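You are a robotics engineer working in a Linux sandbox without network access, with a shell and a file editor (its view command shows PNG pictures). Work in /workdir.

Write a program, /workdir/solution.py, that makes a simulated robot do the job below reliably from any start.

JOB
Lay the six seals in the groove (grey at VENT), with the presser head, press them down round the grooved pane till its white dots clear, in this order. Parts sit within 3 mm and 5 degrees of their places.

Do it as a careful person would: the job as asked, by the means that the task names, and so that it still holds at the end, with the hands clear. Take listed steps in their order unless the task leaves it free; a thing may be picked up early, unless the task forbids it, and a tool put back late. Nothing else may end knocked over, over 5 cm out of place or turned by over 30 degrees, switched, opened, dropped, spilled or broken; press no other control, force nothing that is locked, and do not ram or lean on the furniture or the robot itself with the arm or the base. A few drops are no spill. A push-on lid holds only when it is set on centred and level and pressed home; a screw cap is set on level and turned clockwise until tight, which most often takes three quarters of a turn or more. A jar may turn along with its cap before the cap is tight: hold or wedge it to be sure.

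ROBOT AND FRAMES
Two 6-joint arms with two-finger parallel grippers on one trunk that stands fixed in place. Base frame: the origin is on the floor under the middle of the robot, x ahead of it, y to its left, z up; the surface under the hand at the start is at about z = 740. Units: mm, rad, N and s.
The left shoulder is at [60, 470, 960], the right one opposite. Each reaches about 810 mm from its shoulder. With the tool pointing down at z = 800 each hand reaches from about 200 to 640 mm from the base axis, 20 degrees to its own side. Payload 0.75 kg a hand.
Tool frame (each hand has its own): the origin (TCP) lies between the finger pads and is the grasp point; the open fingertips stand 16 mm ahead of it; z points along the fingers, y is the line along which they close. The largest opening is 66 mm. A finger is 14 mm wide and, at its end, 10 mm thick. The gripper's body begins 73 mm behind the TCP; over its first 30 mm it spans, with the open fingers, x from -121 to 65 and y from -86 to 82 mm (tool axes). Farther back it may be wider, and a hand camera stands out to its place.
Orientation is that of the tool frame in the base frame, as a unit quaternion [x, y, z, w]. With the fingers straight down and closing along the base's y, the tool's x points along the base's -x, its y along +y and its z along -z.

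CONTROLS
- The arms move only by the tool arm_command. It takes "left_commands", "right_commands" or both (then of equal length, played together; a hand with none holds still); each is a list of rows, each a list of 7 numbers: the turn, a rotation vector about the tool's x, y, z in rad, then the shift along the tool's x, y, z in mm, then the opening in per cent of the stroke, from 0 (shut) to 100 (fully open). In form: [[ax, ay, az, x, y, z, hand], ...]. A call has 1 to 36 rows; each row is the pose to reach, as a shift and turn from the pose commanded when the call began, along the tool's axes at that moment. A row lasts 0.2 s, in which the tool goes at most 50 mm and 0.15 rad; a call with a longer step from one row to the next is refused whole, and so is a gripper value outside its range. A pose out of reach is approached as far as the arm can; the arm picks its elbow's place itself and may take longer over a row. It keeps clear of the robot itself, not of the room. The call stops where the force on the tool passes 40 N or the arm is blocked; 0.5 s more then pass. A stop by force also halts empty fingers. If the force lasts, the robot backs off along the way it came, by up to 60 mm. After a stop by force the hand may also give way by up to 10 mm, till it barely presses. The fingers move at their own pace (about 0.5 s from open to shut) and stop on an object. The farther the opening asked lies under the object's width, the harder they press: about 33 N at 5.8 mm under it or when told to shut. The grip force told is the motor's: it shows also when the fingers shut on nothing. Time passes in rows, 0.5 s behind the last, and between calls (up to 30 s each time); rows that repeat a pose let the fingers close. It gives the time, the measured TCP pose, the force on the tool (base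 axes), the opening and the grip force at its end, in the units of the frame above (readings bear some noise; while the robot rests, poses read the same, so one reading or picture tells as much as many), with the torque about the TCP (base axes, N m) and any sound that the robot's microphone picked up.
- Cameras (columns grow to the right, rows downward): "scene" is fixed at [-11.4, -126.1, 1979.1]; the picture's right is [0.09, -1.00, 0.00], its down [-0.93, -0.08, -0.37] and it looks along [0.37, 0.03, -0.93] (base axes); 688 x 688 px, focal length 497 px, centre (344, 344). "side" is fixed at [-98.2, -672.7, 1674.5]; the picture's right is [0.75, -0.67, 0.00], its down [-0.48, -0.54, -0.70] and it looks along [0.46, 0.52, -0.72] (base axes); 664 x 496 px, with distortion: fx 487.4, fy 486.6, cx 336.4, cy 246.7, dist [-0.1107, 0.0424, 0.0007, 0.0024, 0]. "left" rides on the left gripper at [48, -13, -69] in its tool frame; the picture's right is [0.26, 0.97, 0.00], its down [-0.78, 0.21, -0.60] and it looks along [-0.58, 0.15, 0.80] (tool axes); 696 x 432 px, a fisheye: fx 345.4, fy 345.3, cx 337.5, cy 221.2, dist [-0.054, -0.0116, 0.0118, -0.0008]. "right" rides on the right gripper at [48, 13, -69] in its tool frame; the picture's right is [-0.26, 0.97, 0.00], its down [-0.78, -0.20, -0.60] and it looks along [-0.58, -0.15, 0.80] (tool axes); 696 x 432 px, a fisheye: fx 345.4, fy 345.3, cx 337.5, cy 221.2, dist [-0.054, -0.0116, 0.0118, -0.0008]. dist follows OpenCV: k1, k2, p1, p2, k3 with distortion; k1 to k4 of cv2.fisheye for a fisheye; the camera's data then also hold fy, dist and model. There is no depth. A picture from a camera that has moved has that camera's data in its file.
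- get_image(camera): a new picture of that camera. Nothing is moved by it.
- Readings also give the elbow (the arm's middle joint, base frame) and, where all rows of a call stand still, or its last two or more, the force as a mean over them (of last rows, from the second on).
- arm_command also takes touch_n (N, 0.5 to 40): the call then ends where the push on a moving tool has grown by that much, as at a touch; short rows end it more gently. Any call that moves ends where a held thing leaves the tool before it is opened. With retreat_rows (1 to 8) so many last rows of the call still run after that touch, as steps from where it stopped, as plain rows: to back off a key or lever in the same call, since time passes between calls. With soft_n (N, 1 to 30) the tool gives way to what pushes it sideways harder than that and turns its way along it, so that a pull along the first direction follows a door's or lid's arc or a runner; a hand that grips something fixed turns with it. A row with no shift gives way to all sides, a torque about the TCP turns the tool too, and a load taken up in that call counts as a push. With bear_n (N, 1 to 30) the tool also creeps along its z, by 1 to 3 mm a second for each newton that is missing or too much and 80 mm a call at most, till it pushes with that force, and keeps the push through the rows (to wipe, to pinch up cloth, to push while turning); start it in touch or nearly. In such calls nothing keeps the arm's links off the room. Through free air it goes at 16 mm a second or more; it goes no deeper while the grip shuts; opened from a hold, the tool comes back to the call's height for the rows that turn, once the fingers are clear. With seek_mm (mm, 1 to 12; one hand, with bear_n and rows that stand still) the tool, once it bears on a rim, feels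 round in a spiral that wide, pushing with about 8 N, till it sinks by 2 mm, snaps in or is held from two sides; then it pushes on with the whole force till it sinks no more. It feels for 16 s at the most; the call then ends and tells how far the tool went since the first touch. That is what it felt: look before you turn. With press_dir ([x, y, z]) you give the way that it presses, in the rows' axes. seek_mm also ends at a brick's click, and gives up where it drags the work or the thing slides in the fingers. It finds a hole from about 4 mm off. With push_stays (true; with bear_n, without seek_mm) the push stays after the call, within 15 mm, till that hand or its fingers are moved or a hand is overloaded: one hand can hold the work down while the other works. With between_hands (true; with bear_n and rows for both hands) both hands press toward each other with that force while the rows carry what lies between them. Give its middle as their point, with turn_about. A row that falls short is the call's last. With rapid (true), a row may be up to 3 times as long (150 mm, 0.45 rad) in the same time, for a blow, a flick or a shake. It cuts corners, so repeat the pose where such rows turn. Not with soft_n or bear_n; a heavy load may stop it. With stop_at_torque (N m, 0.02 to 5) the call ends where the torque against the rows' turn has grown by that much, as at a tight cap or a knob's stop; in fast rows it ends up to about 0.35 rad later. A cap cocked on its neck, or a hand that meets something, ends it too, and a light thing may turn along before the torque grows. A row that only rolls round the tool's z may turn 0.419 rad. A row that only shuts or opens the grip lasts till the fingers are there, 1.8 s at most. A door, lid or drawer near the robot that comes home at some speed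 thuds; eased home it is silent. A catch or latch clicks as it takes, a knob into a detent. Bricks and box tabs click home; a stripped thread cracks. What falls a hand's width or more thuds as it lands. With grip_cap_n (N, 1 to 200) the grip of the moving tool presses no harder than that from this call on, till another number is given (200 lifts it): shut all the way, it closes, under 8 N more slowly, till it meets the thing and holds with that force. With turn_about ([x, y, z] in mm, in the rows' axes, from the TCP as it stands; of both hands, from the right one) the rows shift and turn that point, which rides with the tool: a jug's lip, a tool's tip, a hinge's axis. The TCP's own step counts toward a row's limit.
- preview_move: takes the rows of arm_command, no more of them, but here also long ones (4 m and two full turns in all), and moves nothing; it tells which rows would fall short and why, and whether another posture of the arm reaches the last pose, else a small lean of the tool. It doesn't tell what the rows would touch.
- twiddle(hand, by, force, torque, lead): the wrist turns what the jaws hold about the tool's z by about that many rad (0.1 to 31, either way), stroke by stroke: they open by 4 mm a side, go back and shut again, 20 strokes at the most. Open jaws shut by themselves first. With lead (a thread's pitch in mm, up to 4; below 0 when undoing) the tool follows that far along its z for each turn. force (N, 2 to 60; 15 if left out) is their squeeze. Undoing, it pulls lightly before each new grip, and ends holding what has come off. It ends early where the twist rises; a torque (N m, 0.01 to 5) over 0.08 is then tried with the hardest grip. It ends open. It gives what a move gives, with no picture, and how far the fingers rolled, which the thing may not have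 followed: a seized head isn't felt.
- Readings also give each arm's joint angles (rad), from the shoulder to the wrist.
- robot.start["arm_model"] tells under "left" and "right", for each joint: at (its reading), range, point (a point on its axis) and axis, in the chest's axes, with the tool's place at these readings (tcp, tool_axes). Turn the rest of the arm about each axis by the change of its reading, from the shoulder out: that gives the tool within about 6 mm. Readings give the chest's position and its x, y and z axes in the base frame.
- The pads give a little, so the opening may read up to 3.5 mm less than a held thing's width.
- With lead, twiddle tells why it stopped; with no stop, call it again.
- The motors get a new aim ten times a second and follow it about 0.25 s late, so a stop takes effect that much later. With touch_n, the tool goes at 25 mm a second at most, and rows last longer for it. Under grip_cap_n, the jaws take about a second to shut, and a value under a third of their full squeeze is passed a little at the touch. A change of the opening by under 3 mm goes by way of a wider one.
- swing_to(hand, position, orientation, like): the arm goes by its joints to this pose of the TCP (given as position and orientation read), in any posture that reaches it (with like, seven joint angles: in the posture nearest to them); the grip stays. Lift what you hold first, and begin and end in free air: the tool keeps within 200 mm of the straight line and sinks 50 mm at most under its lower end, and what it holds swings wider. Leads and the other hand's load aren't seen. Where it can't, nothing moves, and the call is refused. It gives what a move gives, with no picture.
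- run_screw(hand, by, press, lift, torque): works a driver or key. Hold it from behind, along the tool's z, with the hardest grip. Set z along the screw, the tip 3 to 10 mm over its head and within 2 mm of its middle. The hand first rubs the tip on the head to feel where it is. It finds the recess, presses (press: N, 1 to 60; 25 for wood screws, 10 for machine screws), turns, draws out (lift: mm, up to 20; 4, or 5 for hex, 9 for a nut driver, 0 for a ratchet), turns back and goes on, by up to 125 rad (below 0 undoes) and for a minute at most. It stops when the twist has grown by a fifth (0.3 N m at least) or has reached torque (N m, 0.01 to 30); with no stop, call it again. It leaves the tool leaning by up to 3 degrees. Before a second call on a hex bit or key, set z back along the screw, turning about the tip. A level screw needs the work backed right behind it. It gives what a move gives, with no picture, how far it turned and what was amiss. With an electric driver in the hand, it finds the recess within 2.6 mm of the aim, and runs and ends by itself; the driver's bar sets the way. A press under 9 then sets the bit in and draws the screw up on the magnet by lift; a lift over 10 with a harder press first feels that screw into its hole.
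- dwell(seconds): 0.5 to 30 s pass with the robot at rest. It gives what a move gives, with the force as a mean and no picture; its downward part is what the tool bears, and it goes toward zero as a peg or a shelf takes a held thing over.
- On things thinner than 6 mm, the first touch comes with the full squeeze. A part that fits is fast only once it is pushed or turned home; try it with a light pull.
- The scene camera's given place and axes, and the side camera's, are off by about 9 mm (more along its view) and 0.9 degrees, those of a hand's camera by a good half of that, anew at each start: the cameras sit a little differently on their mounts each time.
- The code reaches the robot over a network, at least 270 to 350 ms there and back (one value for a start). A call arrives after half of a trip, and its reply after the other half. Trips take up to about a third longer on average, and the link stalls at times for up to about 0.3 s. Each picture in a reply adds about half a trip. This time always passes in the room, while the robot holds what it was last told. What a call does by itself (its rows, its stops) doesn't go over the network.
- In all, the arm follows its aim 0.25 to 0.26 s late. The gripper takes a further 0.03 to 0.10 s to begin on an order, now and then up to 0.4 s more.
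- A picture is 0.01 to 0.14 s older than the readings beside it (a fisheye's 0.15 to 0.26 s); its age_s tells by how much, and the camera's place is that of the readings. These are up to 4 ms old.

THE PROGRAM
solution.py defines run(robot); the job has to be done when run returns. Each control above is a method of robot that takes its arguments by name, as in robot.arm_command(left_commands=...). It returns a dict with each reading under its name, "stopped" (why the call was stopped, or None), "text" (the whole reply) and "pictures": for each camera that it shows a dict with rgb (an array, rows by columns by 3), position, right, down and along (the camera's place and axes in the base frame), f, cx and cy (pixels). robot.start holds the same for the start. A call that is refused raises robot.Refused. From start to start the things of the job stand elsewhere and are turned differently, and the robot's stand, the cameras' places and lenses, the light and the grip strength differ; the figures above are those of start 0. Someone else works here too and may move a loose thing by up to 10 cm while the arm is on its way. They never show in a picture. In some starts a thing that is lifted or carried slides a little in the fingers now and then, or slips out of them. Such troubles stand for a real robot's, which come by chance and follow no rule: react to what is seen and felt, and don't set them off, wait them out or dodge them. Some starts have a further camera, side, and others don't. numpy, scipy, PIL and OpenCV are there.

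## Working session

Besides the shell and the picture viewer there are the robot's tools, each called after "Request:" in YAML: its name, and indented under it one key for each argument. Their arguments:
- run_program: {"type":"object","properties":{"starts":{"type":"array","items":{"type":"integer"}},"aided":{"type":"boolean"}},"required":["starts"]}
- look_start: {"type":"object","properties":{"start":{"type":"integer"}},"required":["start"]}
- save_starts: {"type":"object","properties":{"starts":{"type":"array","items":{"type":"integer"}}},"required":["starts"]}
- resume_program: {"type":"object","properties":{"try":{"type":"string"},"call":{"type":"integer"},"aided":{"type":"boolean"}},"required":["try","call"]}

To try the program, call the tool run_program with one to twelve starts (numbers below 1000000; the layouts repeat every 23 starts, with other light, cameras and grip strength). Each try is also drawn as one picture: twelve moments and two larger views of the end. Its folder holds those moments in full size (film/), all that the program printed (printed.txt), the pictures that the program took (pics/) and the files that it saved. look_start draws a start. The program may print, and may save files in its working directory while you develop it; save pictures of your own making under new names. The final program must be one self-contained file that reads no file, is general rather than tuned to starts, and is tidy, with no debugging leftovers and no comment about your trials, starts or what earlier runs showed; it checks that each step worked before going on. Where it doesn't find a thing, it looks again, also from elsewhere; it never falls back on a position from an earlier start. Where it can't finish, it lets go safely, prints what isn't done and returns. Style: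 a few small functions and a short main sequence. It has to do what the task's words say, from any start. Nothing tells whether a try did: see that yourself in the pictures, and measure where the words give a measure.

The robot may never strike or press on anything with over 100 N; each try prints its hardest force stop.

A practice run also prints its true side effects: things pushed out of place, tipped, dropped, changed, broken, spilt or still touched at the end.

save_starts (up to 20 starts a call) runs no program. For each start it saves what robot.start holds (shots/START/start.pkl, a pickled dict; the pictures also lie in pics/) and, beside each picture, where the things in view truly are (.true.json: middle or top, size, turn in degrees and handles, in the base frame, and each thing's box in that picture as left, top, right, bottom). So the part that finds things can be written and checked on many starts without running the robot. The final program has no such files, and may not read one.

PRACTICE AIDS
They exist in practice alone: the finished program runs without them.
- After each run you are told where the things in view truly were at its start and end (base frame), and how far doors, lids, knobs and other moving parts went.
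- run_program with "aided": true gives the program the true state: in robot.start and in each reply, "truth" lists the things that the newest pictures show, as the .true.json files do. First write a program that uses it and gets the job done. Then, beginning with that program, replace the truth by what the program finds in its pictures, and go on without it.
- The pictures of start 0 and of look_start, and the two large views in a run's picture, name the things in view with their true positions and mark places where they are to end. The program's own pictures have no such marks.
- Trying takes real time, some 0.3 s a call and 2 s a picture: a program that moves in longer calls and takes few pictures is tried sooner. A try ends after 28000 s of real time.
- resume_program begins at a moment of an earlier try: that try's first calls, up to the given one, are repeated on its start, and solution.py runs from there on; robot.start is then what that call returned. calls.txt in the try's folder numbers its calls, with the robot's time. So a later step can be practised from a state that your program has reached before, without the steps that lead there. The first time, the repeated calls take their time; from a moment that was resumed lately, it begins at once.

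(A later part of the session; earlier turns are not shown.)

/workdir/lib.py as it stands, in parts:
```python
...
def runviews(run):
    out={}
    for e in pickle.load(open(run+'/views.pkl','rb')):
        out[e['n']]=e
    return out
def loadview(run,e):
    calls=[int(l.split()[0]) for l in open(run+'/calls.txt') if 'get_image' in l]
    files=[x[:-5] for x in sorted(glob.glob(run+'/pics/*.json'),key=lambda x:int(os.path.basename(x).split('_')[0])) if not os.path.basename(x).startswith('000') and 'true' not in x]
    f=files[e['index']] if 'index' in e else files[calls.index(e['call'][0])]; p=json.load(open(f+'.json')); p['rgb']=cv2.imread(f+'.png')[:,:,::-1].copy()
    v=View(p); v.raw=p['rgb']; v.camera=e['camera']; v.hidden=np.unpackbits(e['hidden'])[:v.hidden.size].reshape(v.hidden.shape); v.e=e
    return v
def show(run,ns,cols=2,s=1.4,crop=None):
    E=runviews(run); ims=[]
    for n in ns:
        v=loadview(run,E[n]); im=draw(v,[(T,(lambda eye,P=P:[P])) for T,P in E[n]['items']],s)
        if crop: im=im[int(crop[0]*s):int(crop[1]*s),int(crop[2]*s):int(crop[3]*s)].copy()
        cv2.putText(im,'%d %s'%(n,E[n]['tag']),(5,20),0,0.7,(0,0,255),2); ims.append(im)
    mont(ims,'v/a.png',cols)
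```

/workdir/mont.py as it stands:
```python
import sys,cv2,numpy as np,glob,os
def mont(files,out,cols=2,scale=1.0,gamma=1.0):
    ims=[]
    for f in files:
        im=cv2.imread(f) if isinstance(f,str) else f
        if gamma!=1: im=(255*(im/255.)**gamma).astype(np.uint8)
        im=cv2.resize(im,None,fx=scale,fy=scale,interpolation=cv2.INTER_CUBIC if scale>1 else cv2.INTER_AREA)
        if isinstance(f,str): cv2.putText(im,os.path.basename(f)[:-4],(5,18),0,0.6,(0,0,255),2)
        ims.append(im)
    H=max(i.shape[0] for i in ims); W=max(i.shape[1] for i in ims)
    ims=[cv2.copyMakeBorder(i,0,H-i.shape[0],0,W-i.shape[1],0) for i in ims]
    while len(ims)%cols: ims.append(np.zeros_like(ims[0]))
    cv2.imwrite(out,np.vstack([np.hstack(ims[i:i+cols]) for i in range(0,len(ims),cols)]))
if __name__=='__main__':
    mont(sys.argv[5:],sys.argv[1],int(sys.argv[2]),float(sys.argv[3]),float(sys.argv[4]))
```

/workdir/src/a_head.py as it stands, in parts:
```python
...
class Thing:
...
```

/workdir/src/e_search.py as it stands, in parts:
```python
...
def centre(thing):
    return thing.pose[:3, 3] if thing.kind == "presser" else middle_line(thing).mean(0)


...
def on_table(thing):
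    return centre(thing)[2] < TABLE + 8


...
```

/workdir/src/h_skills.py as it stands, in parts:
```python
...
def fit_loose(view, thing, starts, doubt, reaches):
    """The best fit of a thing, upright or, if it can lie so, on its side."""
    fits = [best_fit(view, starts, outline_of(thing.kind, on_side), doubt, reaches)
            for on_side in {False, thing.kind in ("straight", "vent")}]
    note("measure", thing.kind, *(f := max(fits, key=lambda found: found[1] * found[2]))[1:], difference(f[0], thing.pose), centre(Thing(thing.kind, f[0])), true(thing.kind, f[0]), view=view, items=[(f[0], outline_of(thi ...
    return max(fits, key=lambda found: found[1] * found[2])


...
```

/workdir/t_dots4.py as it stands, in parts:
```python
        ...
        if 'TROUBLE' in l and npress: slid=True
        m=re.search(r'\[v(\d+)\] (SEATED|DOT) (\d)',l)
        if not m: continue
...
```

```bash
cd /workdir; grep -vE "drive|pane |PRESS \[|TOUCH" runs/052_start121/out.txt | head -90 | cut -c1-250; grep DOT runs/052_start121/out.txt | awk '{printf "%s ",$NF}'
```

```text
#3 t305  survey [('corner', [532.0, -31.0, 740.0]), ('straight', [435.0, -90.0, 740.0]), ('vent', [420.0, 597.0, 740.0]), ('corner', [463.0, 424.0, 740.0]), ('presser', [630.0, -108.0, 740.0])] {}
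#3 t305  === SLOT 2
#6 t317  spot [('corner', array([532., -31., 740.]))]
#6 t317 [v1] measure corner 0.97 107 [ 3.94 -3.14  0.11 -0.01 -0.01  0.05] [535.06 -34.1  740.1 ] TRUE [532.0, -29.0, 748.0] yaw 151.0 tilt 0 z [740.0, 755.0]
#6 t317  PLAN corner left 2.53 [-30.   6.  23.] lean 24.00 36.00 [384. 385. 766.]
#8 t320 [v2] measure corner 0.83 85 [-0.63  0.74  0.03 -0.    0.    0.  ] [534.43 -33.36 740.07] TRUE [532.0, -29.0, 748.0] yaw 151.0 tilt 0 z [740.0, 755.0]
#13 t329  gripped 11.20 [-0.52  0.67 -2.35]
#15 t331 [v3] held 0.79 37 [-0.51 -0.13  1.44  0.1  -0.07 -0.39]
#18 t339 [v4] held 0.77 36 [-0.42 -0.13  1.43  0.11 -0.12 -0.28]
#20 t342 [v6] held 0.92 44 [-0.23 -0.38  0.27  1.31  0.17 -0.87]
#20 t342  TIPS 3.75
#24 t348  OFF 1.10 [[-0.1, 0.4, -0.2], [0.1, 0.2, -0.1], [0.2, -0.1, -0.2]] [-3.  0.  8.]
#30 t364  SHADE 2 0.02 0.29
#30 t364 [v9] SEATED 2 0.17 [0.17 0.05 0.15] TRUE [391.0, 373.0, 774.0] yaw 45.0 tilt 0 z [766.0, 781.0]
#30 t364  === SLOT 3
#33 t376  spot [('corner', array([469., 427., 740.]))]
#33 t376 [v10] measure corner 0.94 49 [-6.72 -5.06  0.62 -0.    0.   -0.02] [462.46 421.51 740.61] TRUE [457.0, 425.0, 748.0] yaw 174.0 tilt 0 z [740.0, 755.0]
#33 t376 [v11] measure corner 0.98 84 [-3.49 -1.57  3.76  0.01 -0.01 -0.02] [465.7  425.   743.86] TRUE [457.0, 425.0, 748.0] yaw 174.0 tilt 0 z [740.0, 755.0]
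#33 t376  PLAN corner left 7.54 [-58.  29.  23.] lean 12.00 26.00 [459. 465. 740.]
#35 t383 [v12] measure corner 0.49 31 [ 0.4   0.95 -1.65 -0.    0.01  0.  ] [466.08 425.95 742.16] TRUE [457.0, 425.0, 748.0] yaw 174.0 tilt 0 z [740.0, 755.0]
#35 t383  TROUBLE the corner is not where it was ['seal_pane', 'lay_seals', 'lay_seal', 'fetch', 'take']
#38 t390  survey [('straight', [435.0, -90.0, 740.0]), ('vent', [420.0, 597.0, 740.0]), ('corner', [463.0, 424.0, 740.0]), ('presser', [630.0, -108.0, 740.0])] {}
#38 t390  === SLOT 3
#41 t402  spot [('corner', array([472., 424., 740.]))]
#41 t402 [v13] measure corner 0.96 52 [-9.49 -3.15  0.65 -0.    0.   -0.02] [462.62 420.43 740.62] TRUE [457.0, 425.0, 748.0] yaw 174.0 tilt 0 z [740.0, 755.0]
#41 t402 [v14] measure corner 0.95 83 [-5.17  1.95  5.24 -0.01 -0.02 -0.02] [467.01 425.52 745.18] TRUE [457.0, 425.0, 748.0] yaw 174.0 tilt 0 z [740.0, 755.0]
#41 t402  PLAN corner left 7.39 [58. 29. 23.] lean 12.00 36.00 [459. 465. 740.]
#43 t408 [v15] measure corner 0.65 28 [ 2.6  -0.08 -0.72 -0.   -0.    0.02] [469.38 425.47 744.43] TRUE [457.0, 425.0, 748.0] yaw 174.0 tilt 0 z [740.0, 755.0]
#50 t418  gripped 0.00 [1.4  2.52 2.15]
#50 t418  TROUBLE the fingers missed the corner ['seal_pane', 'lay_seals', 'lay_seal', 'fetch', 'take', 'grip']
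#56 t432  survey [('straight', [435.0, -90.0, 740.0]), ('vent', [420.0, 597.0, 740.0]), ('corner', [460.0, 424.0, 740.0]), ('presser', [630.0, -108.0, 740.0])] {}
#56 t432  === SLOT 3
#58 t439  spot []
#58 t439 [v16] measure corner 1.00 26 [ 0.13 -3.17 -0.05 -0.   -0.   -0.  ] [460.06 420.42 739.95] TRUE [457.0, 424.0, 748.0] yaw 176.0 tilt 0 z [740.0, 755.0]
#58 t439 [v17] measure corner 0.75 51 [-0.64 -2.5  -2.07  0.12  0.05 -0.02] [459.54 420.99 739.35] TRUE [457.0, 424.0, 748.0] yaw 176.0 tilt 0 z [740.0, 755.0]
#58 t439  PLAN corner left 8.04 [-61.  32.  23.] lean -12.00 36.00 [459. 465. 740.]
#60 t443 [v18] measure corner 1.00 26 [-0.39 -1.02  0.05  0.    0.   -0.01] [459.73 419.4  740.01] TRUE [457.0, 424.0, 748.0] yaw 176.0 tilt 0 z [740.0, 755.0]
#64 t450  gripped 10.90 [-0.19  2.52 -0.74]
#67 t454 [v19] held 1.00 36 [-0.85  0.18  2.08  0.03  0.65  1.19]
#69 t456 [v20] held 1.00 36 [-0.86  0.18  2.08  0.02  0.64  1.15]
#76 t472  spot [('corner', array([462., 478., 740.]))]
#76 t472 [v21] measure corner 1.00 110 [ 0.76  1.04 -1.1  -0.    0.    0.  ] [462.72 478.66 738.86] TRUE [458.0, 482.0, 748.0] yaw -180.0 tilt 0 z [740.0, 755.0]
#76 t472  PLAN corner left 0.00 [-0.  0. 22.] lean 0.00 36.00 [383. 136. 766.]
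#78 t474 [v22] measure corner 1.00 109 [-0.75 -0.15  1.31 -0.   -0.   -0.  ] [461.99 478.51 740.15] TRUE [458.0, 482.0, 748.0] yaw -180.0 tilt 0 z [740.0, 755.0]
#83 t483  gripped 11.60 [1.57 0.53 2.08]
#85 t485 [v23] held 1.00 79 [-1.49 -0.38  0.61 -0.1   0.45  3.69]
#87 t489 [v24] held 0.96 77 [-1.56 -0.42  0.58 -0.17  0.48  3.67]
#89 t491 [v26] held 0.90 71 [-1.72 -0.37  0.91  0.08  1.39  3.48]
#89 t491  TIPS 8.62
#94 t499  OFF 1.10 [[0.4, 0.3, 0.9], [0.6, 0.1, 0.6], [0.5, -0.2, 0.4]] [-2.  1.  7.]
#95 t504  OFF 2.20 [[2.6, 0.1, -3.2], [2.7, -0.3, -3.1], [2.1, -0.7, -3.1]] [ 7. -7.  8.]
#100 t515  SHADE 3 0.03 0.30
#100 t515 [v29] SEATED 3 0.20 [0.18 0.09 0.2 ] TRUE [391.0, 146.0, 774.0] yaw 135.0 tilt 0 z [766.0, 781.0]
#100 t515  === SLOT 4
#105 t532  spot [('straight', array([435., -93., 740.]))]
#105 t532 [v30] measure straight 1.00 84 [-1.73 -0.49 -0.64  0.    0.    0.04] [433.27 -93.49 739.36] TRUE [430.0, -92.0, 748.0] yaw -169.0 tilt 0 z [740.0, 755.0]
#105 t532  PLAN straight right 3.13 [-0.  0. 22.] lean 0.00 36.00 [312.   3. 740.]
#107 t535 [v31] measure straight 1.00 74 [-0.39 -0.45 -0.12 -0.    0.   -0.  ] [432.88 -93.94 739.24] TRUE [430.0, -92.0, 748.0] yaw -169.0 tilt 0 z [740.0, 755.0]
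#111 t542  gripped 10.60 [ 0.12 -0.16 -0.26]
#113 t544 [v32] held 1.00 46 [ 1.57  0.06 -0.04 -0.04 -2.06 -0.51]
#115 t549 [v33] held 1.00 46 [ 1.57  0.08 -0.04 -0.04 -2.06 -0.48]
#125 t577  spot [('straight', array([312.,   9., 740.]))]
#125 t577 [v34] measure straight 1.00 84 [ 1.95 -4.54 -0.03 -0.    0.    0.01] [313.95   4.46 739.97] TRUE [311.0, 5.0, 748.0] yaw -91.0 tilt 0 z [740.0, 755.0]
#125 t577  PLAN straight left 0.13 [-8.  0. 22.] lean 0.00 36.00 [543. 259. 766.]
#127 t580 [v35] measure straight 1.00 84 [-0.11 -0.37  0.74  0.   -0.    0.  ] [313.84   4.09 740.7 ] TRUE [311.0, 5.0, 748.0] yaw -91.0 tilt 0 z [740.0, 755.0]
#132 t588  gripped 10.80 [-0.51 -1.01 -0.28]
#134 t590 [v36] held 1.00 54 [-0.31 -0.08 -0.1   0.    0.21  0.16]
#136 t594 [v37] held 0.91 48 [-0.63 -0.33 -0.81  0.02 -3.54  1.07]
#138 t597 [v39] held 1.00 54 [-0.31 -0.1  -0.13  0.01  0.26  0.17]
#138 t597  TIPS 5.38
#145 t607  OFF 1.10 [[-0.1, 0.1, -0.9], [-0.1, 0.2, -0.7], [-0.1, 0.2, -0.6]] [-4.  2.  7.]
#150 t616  SHADE 4 0.02 0.29
#150 t616 [v42] SEATED 4 0.25 [0.03 0.1  0.25] TRUE [538.0, 259.0, 774.0] yaw -90.0 tilt 0 z [766.0, 781.0]
#150 t616  === SLOT 5
#153 t624  spot [('vent', array([420., 600., 740.]))]
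#153 t624 [v43] measure vent 1.00 84 [ 1.57 -1.07 -0.6  -0.   -0.    0.02] [421.57 598.93 739.4 ] TRUE [418.0, 599.0, 748.0] yaw -38.0 tilt 0 z [740.0, 755.0]
#153 t624  PLAN vent left 0.13 [-8.  0. 22.] lean 0.00 36.00 [363. 260. 766.]
#155 t627 [v44] measure vent 0.98 79 [-0.18 -0.22  0.39 -0.   -0.   -0.  ] [421.39 598.71 739.79] TRUE [418.0, 599.0, 748.0] yaw -38.0 tilt 0 z [740.0, 755.0]
#160 t635  gripped 11.00 [ 1.11 -0.07  1.35]
#162 t637 [v45] held 1.00 55 [-0.54 -0.11 -0.05  0.   -0.2   0.19]
#165 t647 [v46] held 0.98 54 [-0.57 -0.06  0.24 -0.02 -0.42  0.17]
#167 t649 [v48] held 0.95 52 [-0.56 -0.06  0.19 -0.01 -0.5   0.17]
#167 t649  TIPS 7.28
#172 t657  OFF 1.10 [[-0.9, -0.7, -0.0], [-0.9, -0.7, -0.2], [-0.9, -0.7, -0.4]] [0. 3. 9.]
#177 t667  SHADE 5 0.02 0.84
#177 t667 [v51] SEATED 5 0.70 [0.7  0.63 0.64] TRUE [358.0, 261.0, 774.0] yaw 90.0 tilt 0 z [766.0, 781.0]
#180 t677  SHADE 0 0.02 0.25
#180 t677 [v53] SEATED 0 0.40 [0.27 0.4  0.28] TRUE [506.0, 373.0, 774.0] yaw -45.0 tilt 0 z [766.0, 781.0]
#182 t682  SHADE 1 0.03 0.29
#182 t682 [v55] SEATED 1 0.09 [0.08 0.04 0.09] TRUE [507.0, 147.0, 774.0] yaw -136.0 tilt 0 z [766.0, 781.0]
0.02 0.01 0.01 -0.01 -0.01 0.01 -0.01 -0.01 0.03 0.02 0.00 0.01 
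```

```bash
cd /workdir && python3 -c "
from lib import *
show('runs/052_start121',[10,11,12,14,15,17],2,1.2)"
```

```text
(no output)
```

View /workdir/v/a.png

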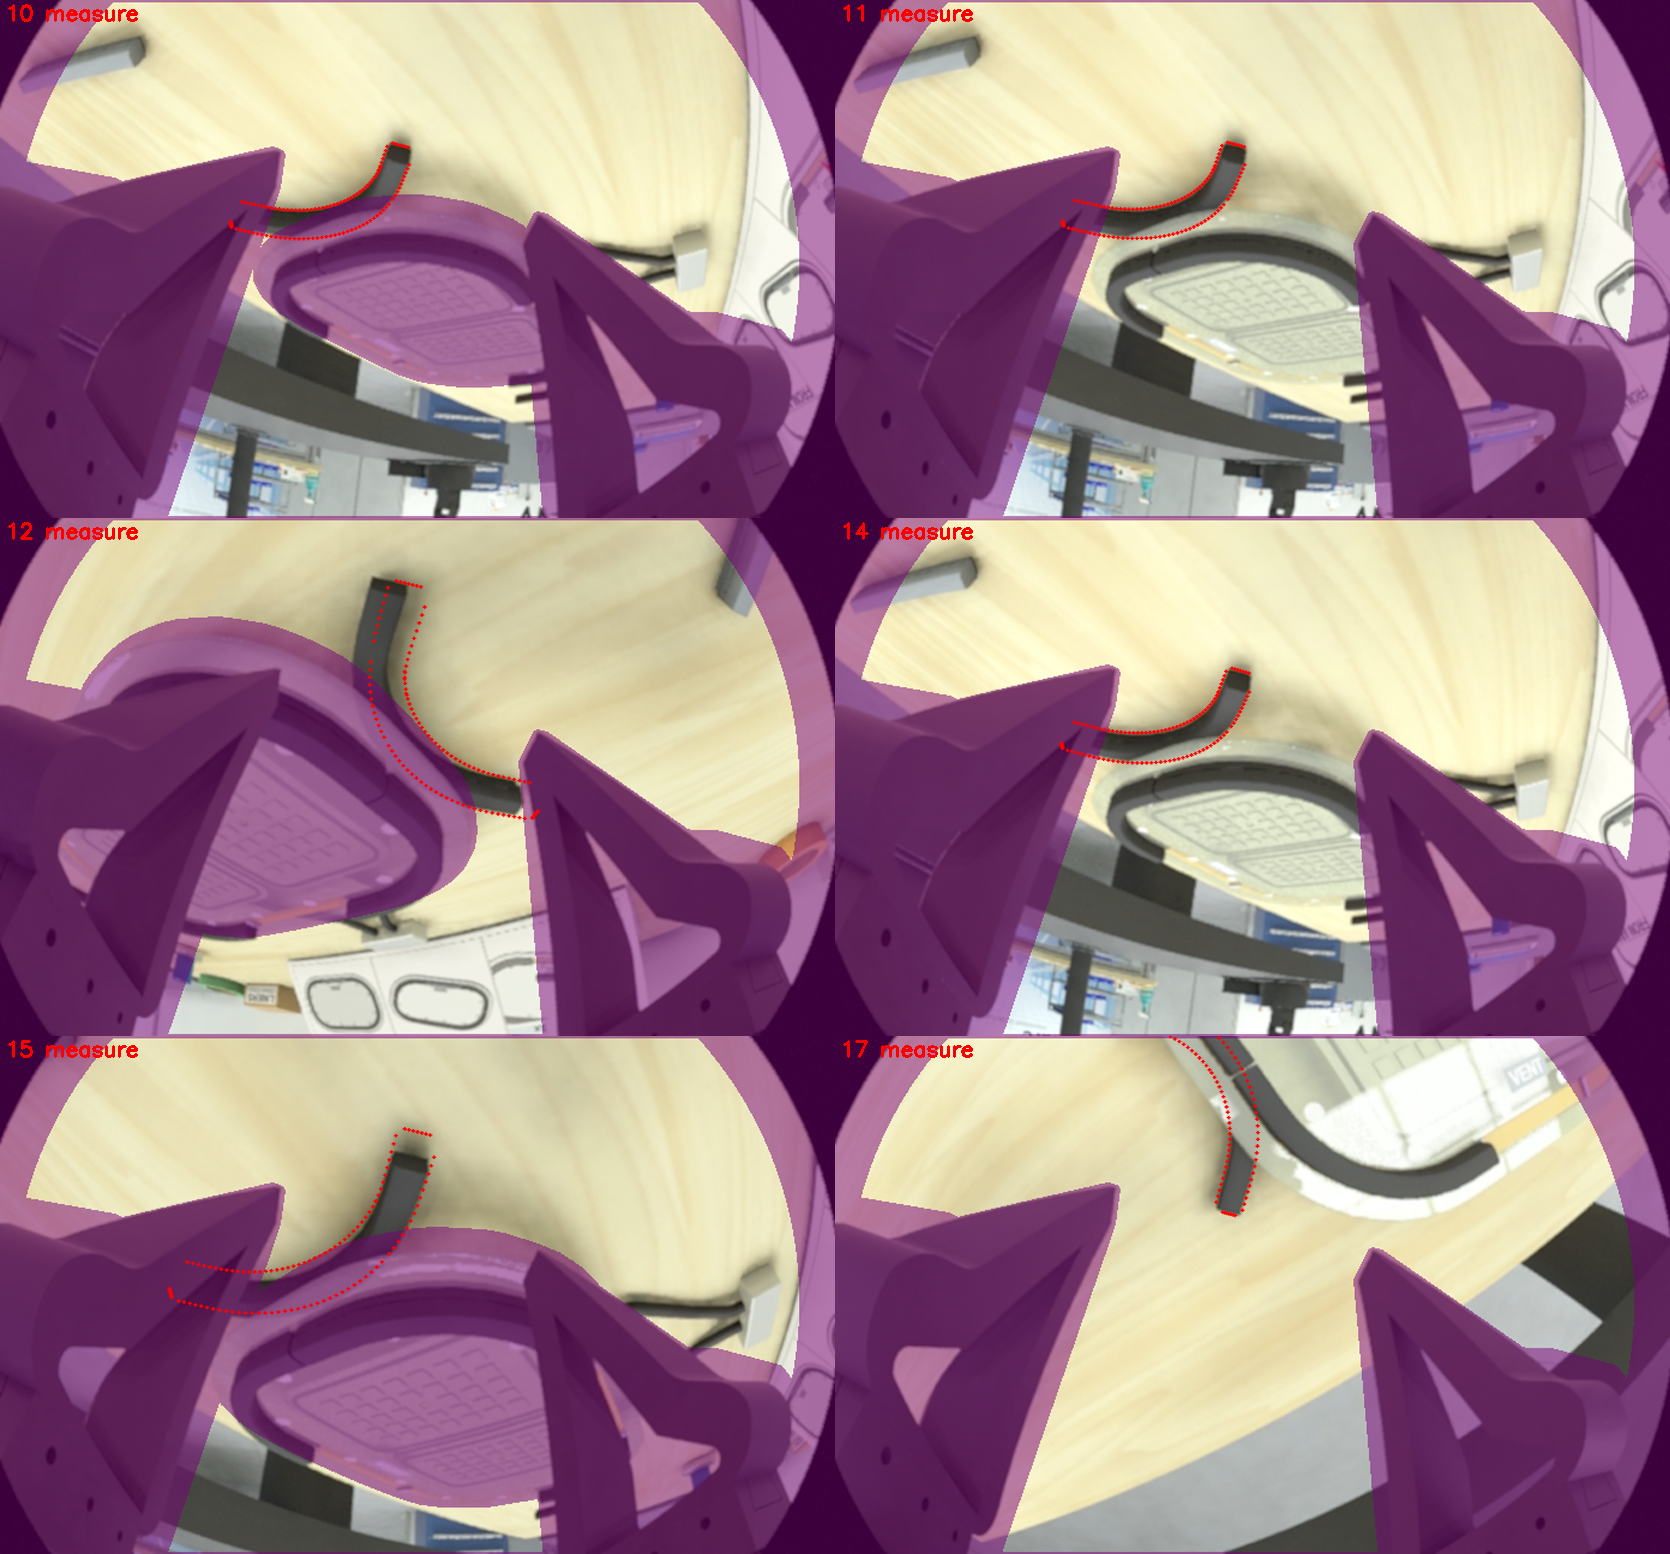

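```bash
cd /workdir && cat > t_askew.py <<'E'
from lib import *
import re
out=[]
for run in sorted(glob.glob('runs/0[2345]*')):
    if not os.path.exists(run+'/views.pkl') or int(run[5:8])<28: continue
    E=runviews(run); L=[l for l in open(run+'/out.txt') if re.search(r'\[v\d+\] measure',l)]
    for a,b in zip(L,L[1:]):
        na,nb=(int(re.search(r'\[v(\d+)\]',x).group(1)) for x in (a,b))
        if nb!=na+1 or 'index' not in E[na] or E[na]['index']!=E[nb]['index']: continue
        A,B=a.split(),b.split(); kind=A[4]; sa,ca,sb,cb=float(A[5]),int(A[6]),float(B[5]),int(B[6])
        if not (sb>0.75 and cb>1.25*ca): continue
        v=loadview(run,E[nb]); T=E[na]['items'][0][0]; th=Thing(kind,T); spin=1e-4 if kind=='presser' else .1
        lying=[1.5,0.01,0.01] if on_table(th) else [2.5,.02,.05]
        lev=fit_loose(v,th,[T],[6,6,*lying,spin],(2,1.5))
        o=Thing(kind,E[nb]['items'][0][0])
        print(run[5:],kind,'first %.2f %d z%.0f | level %.2f %d | askew %.2f %d z%.0f | ratio %.2f'%(sa,ca,centre(th)[2],lev[1],lev[2],sb,cb,centre(o)[2],cb/max(lev[2],1)),b[b.find('TRUE'):].strip())
E
python3 t_askew.py
```

```text
Traceback (most recent call last):
  File "/workdir/t_askew.py", line 14, in <module>
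    lev=fit_loose(v,th,[T],[6,6,*lying,spin],(2,1.5))
  File "/workdir/src/h_skills.py", line 9, in fit_loose
    note("measure", thing.kind, *(f := max(fits, key=lambda found: found[1] * found[2]))[1:], difference(f[0], thing.pose), centre(Thing(thing.kind, f[0])), true(thing.kind, f[0]), view=view, items=[(f[0], outline_of(thing.kind))])
                                                                                                                                                             ^^^^
NameError: name 'true' is not defined. Did you mean: 'True'?
```

```bash
cd /workdir && ls && ls src && wc -l src/* && cat mk.sh final.py && cat t_askew.py
```

```text
__pycache__
cal1.py
cal2.py
cal3.py
cal4.py
camlib.py
ends.py
exp
final.py
final_v1.py
final_v2.py
fing1.py
fing2.py
fing3.py
kin.py
lastlooks.py
lib.py
mk.sh
mont.py
offline.py
p1.py
p2.py
p3.py
p4.py
p5.py
pics
rep.sh
runs
seal1.py
shots
solution.py
src
src_bak1
src_bak2
src_bak3
src_bak4
src_bak5
src_bak6
src_bak7
src_bak8
start0
sub.py
t_107.py
t_121.py
t_64.py
t_askew.py
t_body.py
t_body2.py
t_box.py
t_c52.py
t_cal.py
t_col.py
t_depth.py
t_dots.py
t_dots2.py
t_dots3.py
t_dots4.py
t_edge.py
t_edge2.py
t_err.py
t_fing.py
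t_fing2.py
t_gz.py
t_hand.py
t_lag.py
t_ph.py
t_plan.py
t_pm.py
t_search.py
t_seat.py
t_sink.py
t_vent.py
track.py
v
a_head.py
b_view.py
c_shapes.py
d_arm.py
e_search.py
f_bench.py
g_plan.py
h_skills.py
i_turn.py
j_check.py
   92 src/a_head.py
  103 src/b_view.py
  156 src/c_shapes.py
  223 src/d_arm.py
  178 src/e_search.py
  212 src/f_bench.py
  118 src/g_plan.py
  328 src/h_skills.py
   68 src/i_turn.py
  207 src/j_check.py
 1685 total
#!/bin/bash
cat src/[a-y]_*.py $1 exp/dbg.py > solution.py
import glob,re,ast
parts=[open(f).read().strip('\n') for f in sorted(glob.glob('src/[a-y]_*.py'))]
s='\n\n\n'.join(parts)+'\n'
s=re.sub(r'^ *note\(.*\)\n','',s,flags=re.M)
s=re.sub(r'\n{4,}','\n\n\n',s)
assert 'note(' not in s and 'true(' not in s
ast.parse(s)
open('solution.py','w').write(s)
L=s.split('\n'); print(len(L),'lines; longest',max(map(len,L)),'; over 120:',sum(len(l)>120 for l in L))
names=re.findall(r'[A-Za-z_][A-Za-z_0-9]*',s)
import collections; c=collections.Counter(names)
tree=ast.parse(s)
for n in ast.walk(tree):
    if isinstance(n,(ast.FunctionDef,ast.ClassDef)) and c[n.name]<2: print('unused',n.name)
    if isinstance(n,ast.FunctionDef):
        st={x.id for x in ast.walk(n) if isinstance(x,ast.Name) and isinstance(x.ctx,ast.Store)}|{a.arg for a in n.args.args}
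        ld={x.id for x in ast.walk(n) if isinstance(x,ast.Name) and isinstance(x.ctx,ast.Load)}
        if st-ld-{'_','self'}: print('unused local',n.name,st-ld-{'_'})
for n in tree.body:
    if isinstance(n,ast.Assign):
        for x in ast.walk(n.targets[0]):
            if isinstance(x,ast.Name) and c[x.id]<2: print('unused const',x.id)
from lib import *
import re
out=[]
for run in sorted(glob.glob('runs/0[2345]*')):
    if not os.path.exists(run+'/views.pkl') or int(run[5:8])<28: continue
    E=runviews(run); L=[l for l in open(run+'/out.txt') if re.search(r'\[v\d+\] measure',l)]
    for a,b in zip(L,L[1:]):
        na,nb=(int(re.search(r'\[v(\d+)\]',x).group(1)) for x in (a,b))
        if nb!=na+1 or 'index' not in E[na] or E[na]['index']!=E[nb]['index']: continue
        A,B=a.split(),b.split(); kind=A[4]; sa,ca,sb,cb=float(A[5]),int(A[6]),float(B[5]),int(B[6])
        if not (sb>0.75 and cb>1.25*ca): continue
        v=loadview(run,E[nb]); T=E[na]['items'][0][0]; th=Thing(kind,T); spin=1e-4 if kind=='presser' else .1
        lying=[1.5,0.01,0.01] if on_table(th) else [2.5,.02,.05]
        lev=fit_loose(v,th,[T],[6,6,*lying,spin],(2,1.5))
        o=Thing(kind,E[nb]['items'][0][0])
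        print(run[5:],kind,'first %.2f %d z%.0f | level %.2f %d | askew %.2f %d z%.0f | ratio %.2f'%(sa,ca,centre(th)[2],lev[1],lev[2],sb,cb,centre(o)[2],cb/max(lev[2],1)),b[b.find('TRUE'):].strip())
```

```bash
cd /workdir && cat src/a_head.py src/b_view.py src/c_shapes.py
```

```text
"""Lays six seals in the groove of a pane and presses them down with the presser head.

The fixed camera finds the things. Each hand's camera then measures them by fitting
their outlines, and the same fits calibrate the arms. Units: mm and rad. Poses are 4 x 4.
"""
import itertools
from collections import Counter
from contextlib import contextmanager, suppress
from dataclasses import dataclass

import cv2
import numpy as np
from scipy.ndimage import gaussian_filter1d
from scipy.optimize import least_squares
from scipy.spatial.transform import Rotation

DEG = np.pi / 180
TABLE = 740.0
PANE_TOP = TABLE + 30
GROOVE_HALF = np.array([90.0, 145.0])   # of the groove's middle line
GROOVE_WIDTH, GROOVE_DEPTH, BEND = 12.5, 4.0, 70.0
PANE_RIM = 19.0                         # from that line to the pane's edge
SEAL_HEIGHT = 15.5
HALF_LENGTH = {"corner": 74.0, "straight": 54.0, "vent": 54.0, "rocker": 74.0, "arch": 74.0}
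ON_EDGE = {"rocker": (1, 0.0), "arch": (-1, 32.2)}      # a corner that fell so: how it bends, its middle's height
DISC_RADIUS, DISC_TOP, KNOB_RADIUS, KNOB_TOP = 28.0, 12.0, 15.7, 58.0
PLATFORM_FRONT, PLATFORM_TOP = 178.0, 838.0     # of the robot's own body, with the room it keeps round it
FINGERTIP = 16.0                        # ahead of the TCP
STROKE = 66.0
CARRY = 68.0                            # things are carried this high above the table
PRESS_FORCE = 12.0                      # N
SIGNS = list(itertools.product((1, -1), repeat=2))
DOTS = np.array([[[sx * 71.5, sy * 94.8, 0], [sx * 31.9, sy * 128.9, 0]] for sx, sy in SIGNS]
                + [[[x, 30, 0], [x, -30, 0]] for x in (75.5, -75.5)])    # two by each seal, in the pane's frame


class Trouble(Exception):
    """A step did not work."""


@dataclass(eq=False)
class Thing:
    kind: str
    pose: np.ndarray


# ---------------------------------------------------------------- poses

def pose(shift=(0, 0, 0), turn=(0, 0, 0)):
    T = np.eye(4)
    T[:3, :3] = cv2.Rodrigues(np.array(turn, float))[0]
    T[:3, 3] = shift
    return T


def flat(x, y, z, yaw):
    return pose((x, y, z), (0, 0, yaw))


def inv(T):
    return np.linalg.inv(T)


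def apply(T, points):
    return np.asarray(points, float) @ T[:3, :3].T + T[:3, 3]


def turn_of(T):
    return Rotation.from_matrix(T[:3, :3]).as_rotvec()


def yaw_of(T):
    return np.arctan2(T[1, 0], T[0, 0])


def raised(T, height):
    return pose((0, 0, height)) @ T


def unit(v):
    return v / (np.linalg.norm(v, axis=-1, keepdims=True) + 1e-12)


def difference(T, other):
    """The shift and the turn, in base axes, from other to T."""
    return np.r_[T[:3, 3] - other[:3, 3], turn_of(T[:3, :3] @ other[:3, :3].T)]


def angle_about(axis, a, b):
    return np.arctan2(axis @ np.cross(a, b), a @ b - (a @ axis) * (b @ axis))


# ---------------------------------------------------------------- pictures

class View:
    """A picture with its lens and the camera's pose."""

    def __init__(self, picture):
        self.rgb = cv2.GaussianBlur(picture["rgb"].astype(np.float32), (0, 0), 0.7)
        u, _, v = np.linalg.svd(np.array([picture[k] for k in ("right", "down", "along")]).T)
        self.camera = pose(picture["position"])
        self.camera[:3, :3] = u @ v
        self.focal = np.array([picture["f"], picture.get("fy", picture["f"])])
        self.centre = np.array([picture["cx"], picture["cy"]])
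        self.model, self.dist = picture.get("model"), picture.get("dist")
        self.hidden = np.ones(self.rgb.shape[:2], np.uint8)
        self.hidden[2:-2, 2:-2] = 0
        if self.model == "fisheye":
            rows, cols = np.indices(self.hidden.shape)
            self.hidden[np.hypot(cols - self.centre[0], rows - self.centre[1]) > 0.95 * self.focal[0]] = 1

    def project(self, points, frame=np.eye(4)):
        q = apply(inv(self.camera) @ frame, points)
        if self.model == "fisheye":
            r = np.hypot(q[..., 0], q[..., 1]) + 1e-9
            t = np.minimum(np.arctan2(r, q[..., 2]), 1.4)
            xy = q[..., :2] * (t * np.polyval([*self.dist[::-1], 1], t * t) / r)[..., None]
        else:
            xy = q[..., :2] / np.maximum(q[..., 2:], 1.0)
            if self.model == "radial":
                r2 = np.minimum((xy ** 2).sum(-1, keepdims=True), 2.0)
                xy = xy * (1 + self.dist[0] * r2 + self.dist[1] * r2 ** 2)
        return xy * self.focal + self.centre

    def sample(self, pixels):
        """Colours at a 2D array of pixel positions, and which of them are in plain sight."""
        at = pixels.astype(np.float32)
        hidden = cv2.remap(self.hidden, at, None, cv2.INTER_NEAREST, borderValue=1)
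        return cv2.remap(self.rgb, at, None, cv2.INTER_LINEAR), hidden == 0

    def hide(self, pieces, frame, margin=3):
        """Marks what convex pieces of a body cover."""
        for piece in self.project(pieces, frame):
            hull = cv2.convexHull(np.round(piece).astype(np.int32))
            cv2.fillConvexPoly(self.hidden, hull, 1)
            cv2.polylines(self.hidden, [hull], True, 1, 2 * margin)


def find_edges(view, frame, outline, reach):
    """Looks across each outline point for the step in colour that belongs to it."""
    points, tangents, outward, colour = outline
    at = view.project(points, frame)
    along = view.project(points + 0.1 * tangents, frame) - at
    out = view.project(points + 0.1 * outward, frame) - at
    normals = unit(along[:, ::-1] * [1, -1])
    scale = (normals * out).sum(1) / 0.1
    normals *= np.sign(scale)[:, None]
    span = np.maximum(reach * np.abs(scale), 2.0)
    steps = np.arange(-span.max() - 3, span.max() + 3, 0.5)
    rgb, seen = view.sample(at[:, None] + steps[None, :, None] * normals[:, None])
    drop = -2 * gaussian_filter1d((rgb * colour[:, None]).sum(2), 1.5, axis=1, order=1)
    seen = cv2.erode(seen.astype(np.uint8), np.ones((1, 7), np.uint8)) > 0
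    score = drop * seen * np.maximum(1 - 0.5 * (steps / span[:, None]) ** 2, 0) * (abs(steps) < span[:, None])
    score[:, 1:-1] *= (drop[:, 1:-1] >= drop[:, :-2]) & (drop[:, 1:-1] >= drop[:, 2:])
    rows, best = np.arange(len(at)), np.clip(score.argmax(1), 1, len(steps) - 2)
    a, b, c = (drop[rows, best + k] for k in (-1, 0, 1))
    offset = steps[best] + 0.25 * np.clip((a - c) / np.minimum(a - 2 * b + c, -1e-6), -1, 1)
    in_sight = seen[:, len(steps) // 2]
    return at + offset[:, None] * normals, normals, score[rows, best] > 2.5, in_sight


def fit(view, start, outline_of, doubt, reaches, pivot=np.eye(4)):
    """Fits a body's pose to the edges in a picture.

    doubt tells how far each of the six coordinates (about pivot) may differ from start.
    A seventh one allows for blur, which shifts all edges outward or inward alike.
    Gives the pose, the share of the outline in sight that matches, and its number of points.
    """
    doubt, x = np.r_[doubt, 0.5], np.zeros(7)

    def placed(x):
        return start @ pivot @ pose(x[:3], x[3:6]) @ inv(pivot)

    for reach in reaches:
        outline = outline_of(inv(placed(x * doubt)) @ view.camera[:, 3])
        edges, normals, found, in_sight = find_edges(view, placed(x * doubt), outline, reach)

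        def misses(x):
            gap = view.project(outline[0][found], placed(x * doubt)) - edges[found]
            return (gap * normals[found]).sum(1) + x[6] * doubt[6]

        for _ in range(6):
            r = misses(x)
            slope = np.array([misses(x + 1e-3 * e) - r for e in np.eye(7)]).T / 1e-3
            weight = 1 / (1 + (r / max(0.6, 0.5 * reach)) ** 2)
            x = x - np.linalg.solve(slope.T * weight @ slope + np.eye(7), slope.T @ (weight * r) + x)
    matched = int((np.abs(misses(x)) < 1.0).sum())
    return placed(x * doubt), matched / max(in_sight.sum(), matched, 1), matched


def best_fit(view, starts, *how):
    """The fit, from several starts, that matches the most of an outline."""
    return max((fit(view, start, *how) for start in starts), key=lambda found: found[1] * found[2])


# ---------------------------------------------------------------- shapes
# An outline is: points, tangents, outward directions, and a colour mix that is higher inside.

ORANGE, WHITE, DARK = np.array([1.0, 0, -1]), np.array([0, 0, 1.0]), np.array([-1.0, 0, 0])
GREY, BLUE, METAL = np.array([-1.2, -0.8, 1.7]), np.array([-1.0, 0, 0.6]), np.array([-1.0, 0, 1.3])
UP = np.array([0, 0, 1.0])
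PROFILE = np.array([[5.2, 0], [6, 4.5], [6, 13], [5.3, 14.8], [3.5, SEAL_HEIGHT]])
SIDE_PROFILE = np.array([[6, 0], [SEAL_HEIGHT / 2, 1.6], [SEAL_HEIGHT / 2, 10.4], [6, 12]])     # of a seal on its side
# A finger on the tool's +y side, from its pad: three edges of its silhouette, and its hull.
FINGER_EDGES = np.array([[[3.0, 0, 16], [-3.0, 0, 16]], [[5.4, 3.0, 14], [11.1, 14.9, -14]],
                         [[-5.3, 0.1, 14], [-15.6, 3.0, -14]]])
FINGER_HULL = np.array([
    [[4.7, 0, 16], [5.1, 2.1, 16], [-4.6, 0, 16], [-4.6, 2, 16], [15.3, 5, -34], [15.3, 23.5, -34],
     [-38, 9.3, -75], [-20, 45, -75]],
    [[16, 7, -32], [16, 35, -32], [24, 7, -41], [24, 35, -41], [24, 9, -60], [24, 45, -60],
     [-30, 10, -75], [-20, 70, -60]]])


def joined(parts):
    columns = zip(*(np.broadcast_arrays(*map(np.atleast_2d, part)) for part in parts))
    return [np.vstack(column) for column in columns]


def station(kind, s):
    """The frame s along a seal from its middle: x along it, y into its bend, z up from its foot."""
    if kind in ON_EDGE:
        way, height = ON_EDGE[kind]
        roll = pose((0, 0, 6), (way * np.pi / 2, 0, 0))
        return raised(roll @ station("corner", s) @ inv(roll), height)
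    bend = np.clip(s / BEND, -np.pi / 4, np.pi / 4) if kind == "corner" else 0.0
    return flat(BEND * np.sin(bend), BEND * (1 - np.cos(bend)), 0, bend) @ pose((s - BEND * bend, 0, 0))


STATIONS = {kind: np.array([station(kind, s) for s in np.linspace(-half, half, int(half / 1.5) + 1)])
            for kind, half in HALF_LENGTH.items()}


def make_slots():
    """The seals' places in the pane's frame, in the leaflet's order. VENT is at -x."""
    middle = GROOVE_HALF - BEND * (1 - np.sqrt(0.5))
    slots = [("corner", flat(*middle * (sx, sy), -GROOVE_DEPTH, np.arctan2(sx, -sy))) for sx, sy in SIGNS]
    return slots + [("straight", flat(GROOVE_HALF[0], 0, -GROOVE_DEPTH, np.pi / 2)),
                    ("vent", flat(-GROOVE_HALF[0], 0, -GROOVE_DEPTH, -np.pi / 2))]


SLOTS = make_slots()
GROOVE = np.concatenate([slot @ STATIONS[kind][2:-2:2] for kind, slot in SLOTS])


def circle(count):
    angles = np.arange(count) * 2 * np.pi / count
    return np.c_[np.cos(angles), np.sin(angles), np.zeros(count)]


def pane_outline():
    """The groove's two edges, the white dots and the white dividers."""
    middle, along, inward = GROOVE[:, :3, 3], GROOVE[:, :3, 0], GROOVE[:, :3, 1]
    parts = [(middle + side * GROOVE_WIDTH / 2 * inward, along, side * inward, ORANGE) for side in (1, -1)]
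    parts += [(dot + 4.5 * circle(12), np.cross(UP, circle(12)), circle(12), WHITE) for dot in DOTS.reshape(-1, 3)]
    for (kind, slot), end in itertools.product(SLOTS, (1, -1)):
        wall = slot @ station(kind, end * (HALF_LENGTH[kind] - 1))
        across = [[0, y, GROOVE_DEPTH - 0.4] for y in (-4.5, -1.5, 1.5, 4.5)]
        parts.append((apply(wall, across), wall[:3, 1], -end * wall[:3, 0], WHITE))
    return joined(parts)


PANE_OUTLINE = pane_outline()


def sections(kind, profile=PROFILE):
    """The corners of a seal's cross-section at each of its stations."""
    corners = [[0, side * y, z] for y, z in profile for side in (1, -1)]
    return np.array([apply(frame, corners) for frame in STATIONS[kind]])


def seal_pieces(kind):
    rings = sections(kind)
    return np.concatenate([rings[:-1], rings[1:]], axis=1)


def seal_outline(kind, profile=PROFILE):
    """Gives the function that tells a seal's silhouette as seen from an eye: outer side, inner side, ends."""
    frames, rings, colour = STATIONS[kind], sections(kind, profile)[1:-1], GREY if kind == "vent" else DARK

    def outline(eye):
        along, rays = frames[1:-1, :3, 0], unit(rings - eye[:3])
        across = unit(np.cross(along, rays.mean(1)))
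        spread = (rays * across[:, None]).sum(2)
        parts = [(rings[np.arange(len(rings)), (side * spread).argmax(1)], along, side * across, colour)
                 for side in (1, -1)]
        for end, frame in ((-1, frames[0]), (1, frames[-1])):
            if end * apply(inv(frame), eye[:3])[0] < 0:
                top = apply(frame, [[0, y, profile[-1, 1]] for y in np.linspace(-3, 3, 7)])
            else:
                top = apply(frame, [[0, y, profile[1, 1]] for y in np.linspace(-4, 4, 7)])
            parts.append((top, frame[:3, 1], end * frame[:3, 0], colour))
        return joined(parts)

    return outline


def presser_outline(eye):
    """The blue knob's silhouette and the top rim of the disc."""
    ring, ahead = circle(40), unit(eye[:3] * [1, 1, 0])
    grazing = KNOB_RADIUS / max(np.hypot(*eye[:2]), KNOB_RADIUS + 1)
    facing = ring @ ahead
    near, far, rim = ring[facing > grazing + 0.1], ring[facing < grazing - 0.1], ring[facing > -0.3]
    parts = [(KNOB_RADIUS * near + DISC_TOP * UP, np.cross(UP, near), near, BLUE),
             ((KNOB_RADIUS - 0.5) * far + (KNOB_TOP - 0.5) * UP, np.cross(UP, far), far, BLUE),
             (DISC_RADIUS * rim + (DISC_TOP - 0.3) * UP, np.cross(UP, rim), rim, METAL)]
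    for side in (1, -1):
        out = pose(turn=UP * side * np.arccos(grazing))[:3, :3] @ ahead
        parts.append((KNOB_RADIUS * out + np.linspace(DISC_TOP + 2, KNOB_TOP - 3, 14)[:, None] * UP, UP, out, BLUE))
    return joined(parts)


def finger_outline(gap):
    parts = []
    for side in (1, -1):
        for (a, b), outward in zip((FINGER_EDGES + [0, gap / 2, 0]) * [1, side, 1], (-1, 1, -1)):
            points = np.linspace(a, b, 4 + int(np.linalg.norm(b - a) / 3))
            parts.append((points, unit(b - a), [0, outward * side, max(outward, 0)], DARK))
    return lambda eye: joined(parts)


def finger_pieces(gap):
    return np.concatenate([(FINGER_HULL + [0, gap / 2, 0]) * [1, side, 1] for side in (1, -1)])


def hand_points(gap):
    """Points on the fingers, the gripper's body and the camera, to keep them clear of things."""
    finger = [[x * (7 + 0.25 * rise), side * (gap / 2 + y * (10 + 0.27 * rise)), FINGERTIP - rise]
              for rise in (0, 5, 10, 15, 20, 25, 30, 36, 42, 50, 65)
              for x in (-1, 0, 1) for y in (0, 1) for side in (1, -1)]
    body = [[x, y, z] for x in np.linspace(-121, 65, 7) for y in np.linspace(-86, 82, 7) for z in (-73, -105)
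            if min(abs(x), abs(y)) < 36]
    return np.array(finger + body + [[x, y, -55] for x in (30, 70) for y in (-30, 0, 30)])


def width_of(kind):
    return 2 * (KNOB_RADIUS if kind == "presser" else PROFILE[:, 0].max())


def outline_of(kind, on_side=False):
    profile = SIDE_PROFILE if on_side or kind in ON_EDGE else PROFILE
    return presser_outline if kind == "presser" else seal_outline(kind, profile)


def pieces_of(kind):
    if kind != "presser":
        return seal_pieces(kind)
    return np.array([np.vstack([radius * circle(16), radius * circle(16) + top * UP])
                     for radius, top in ((DISC_RADIUS, DISC_TOP), (KNOB_RADIUS, KNOB_TOP))])


PANE_SLAB = np.array([np.vstack([apply(frame, [0, -PANE_RIM, z]) for frame in GROOVE for z in (0, -9)])])
```

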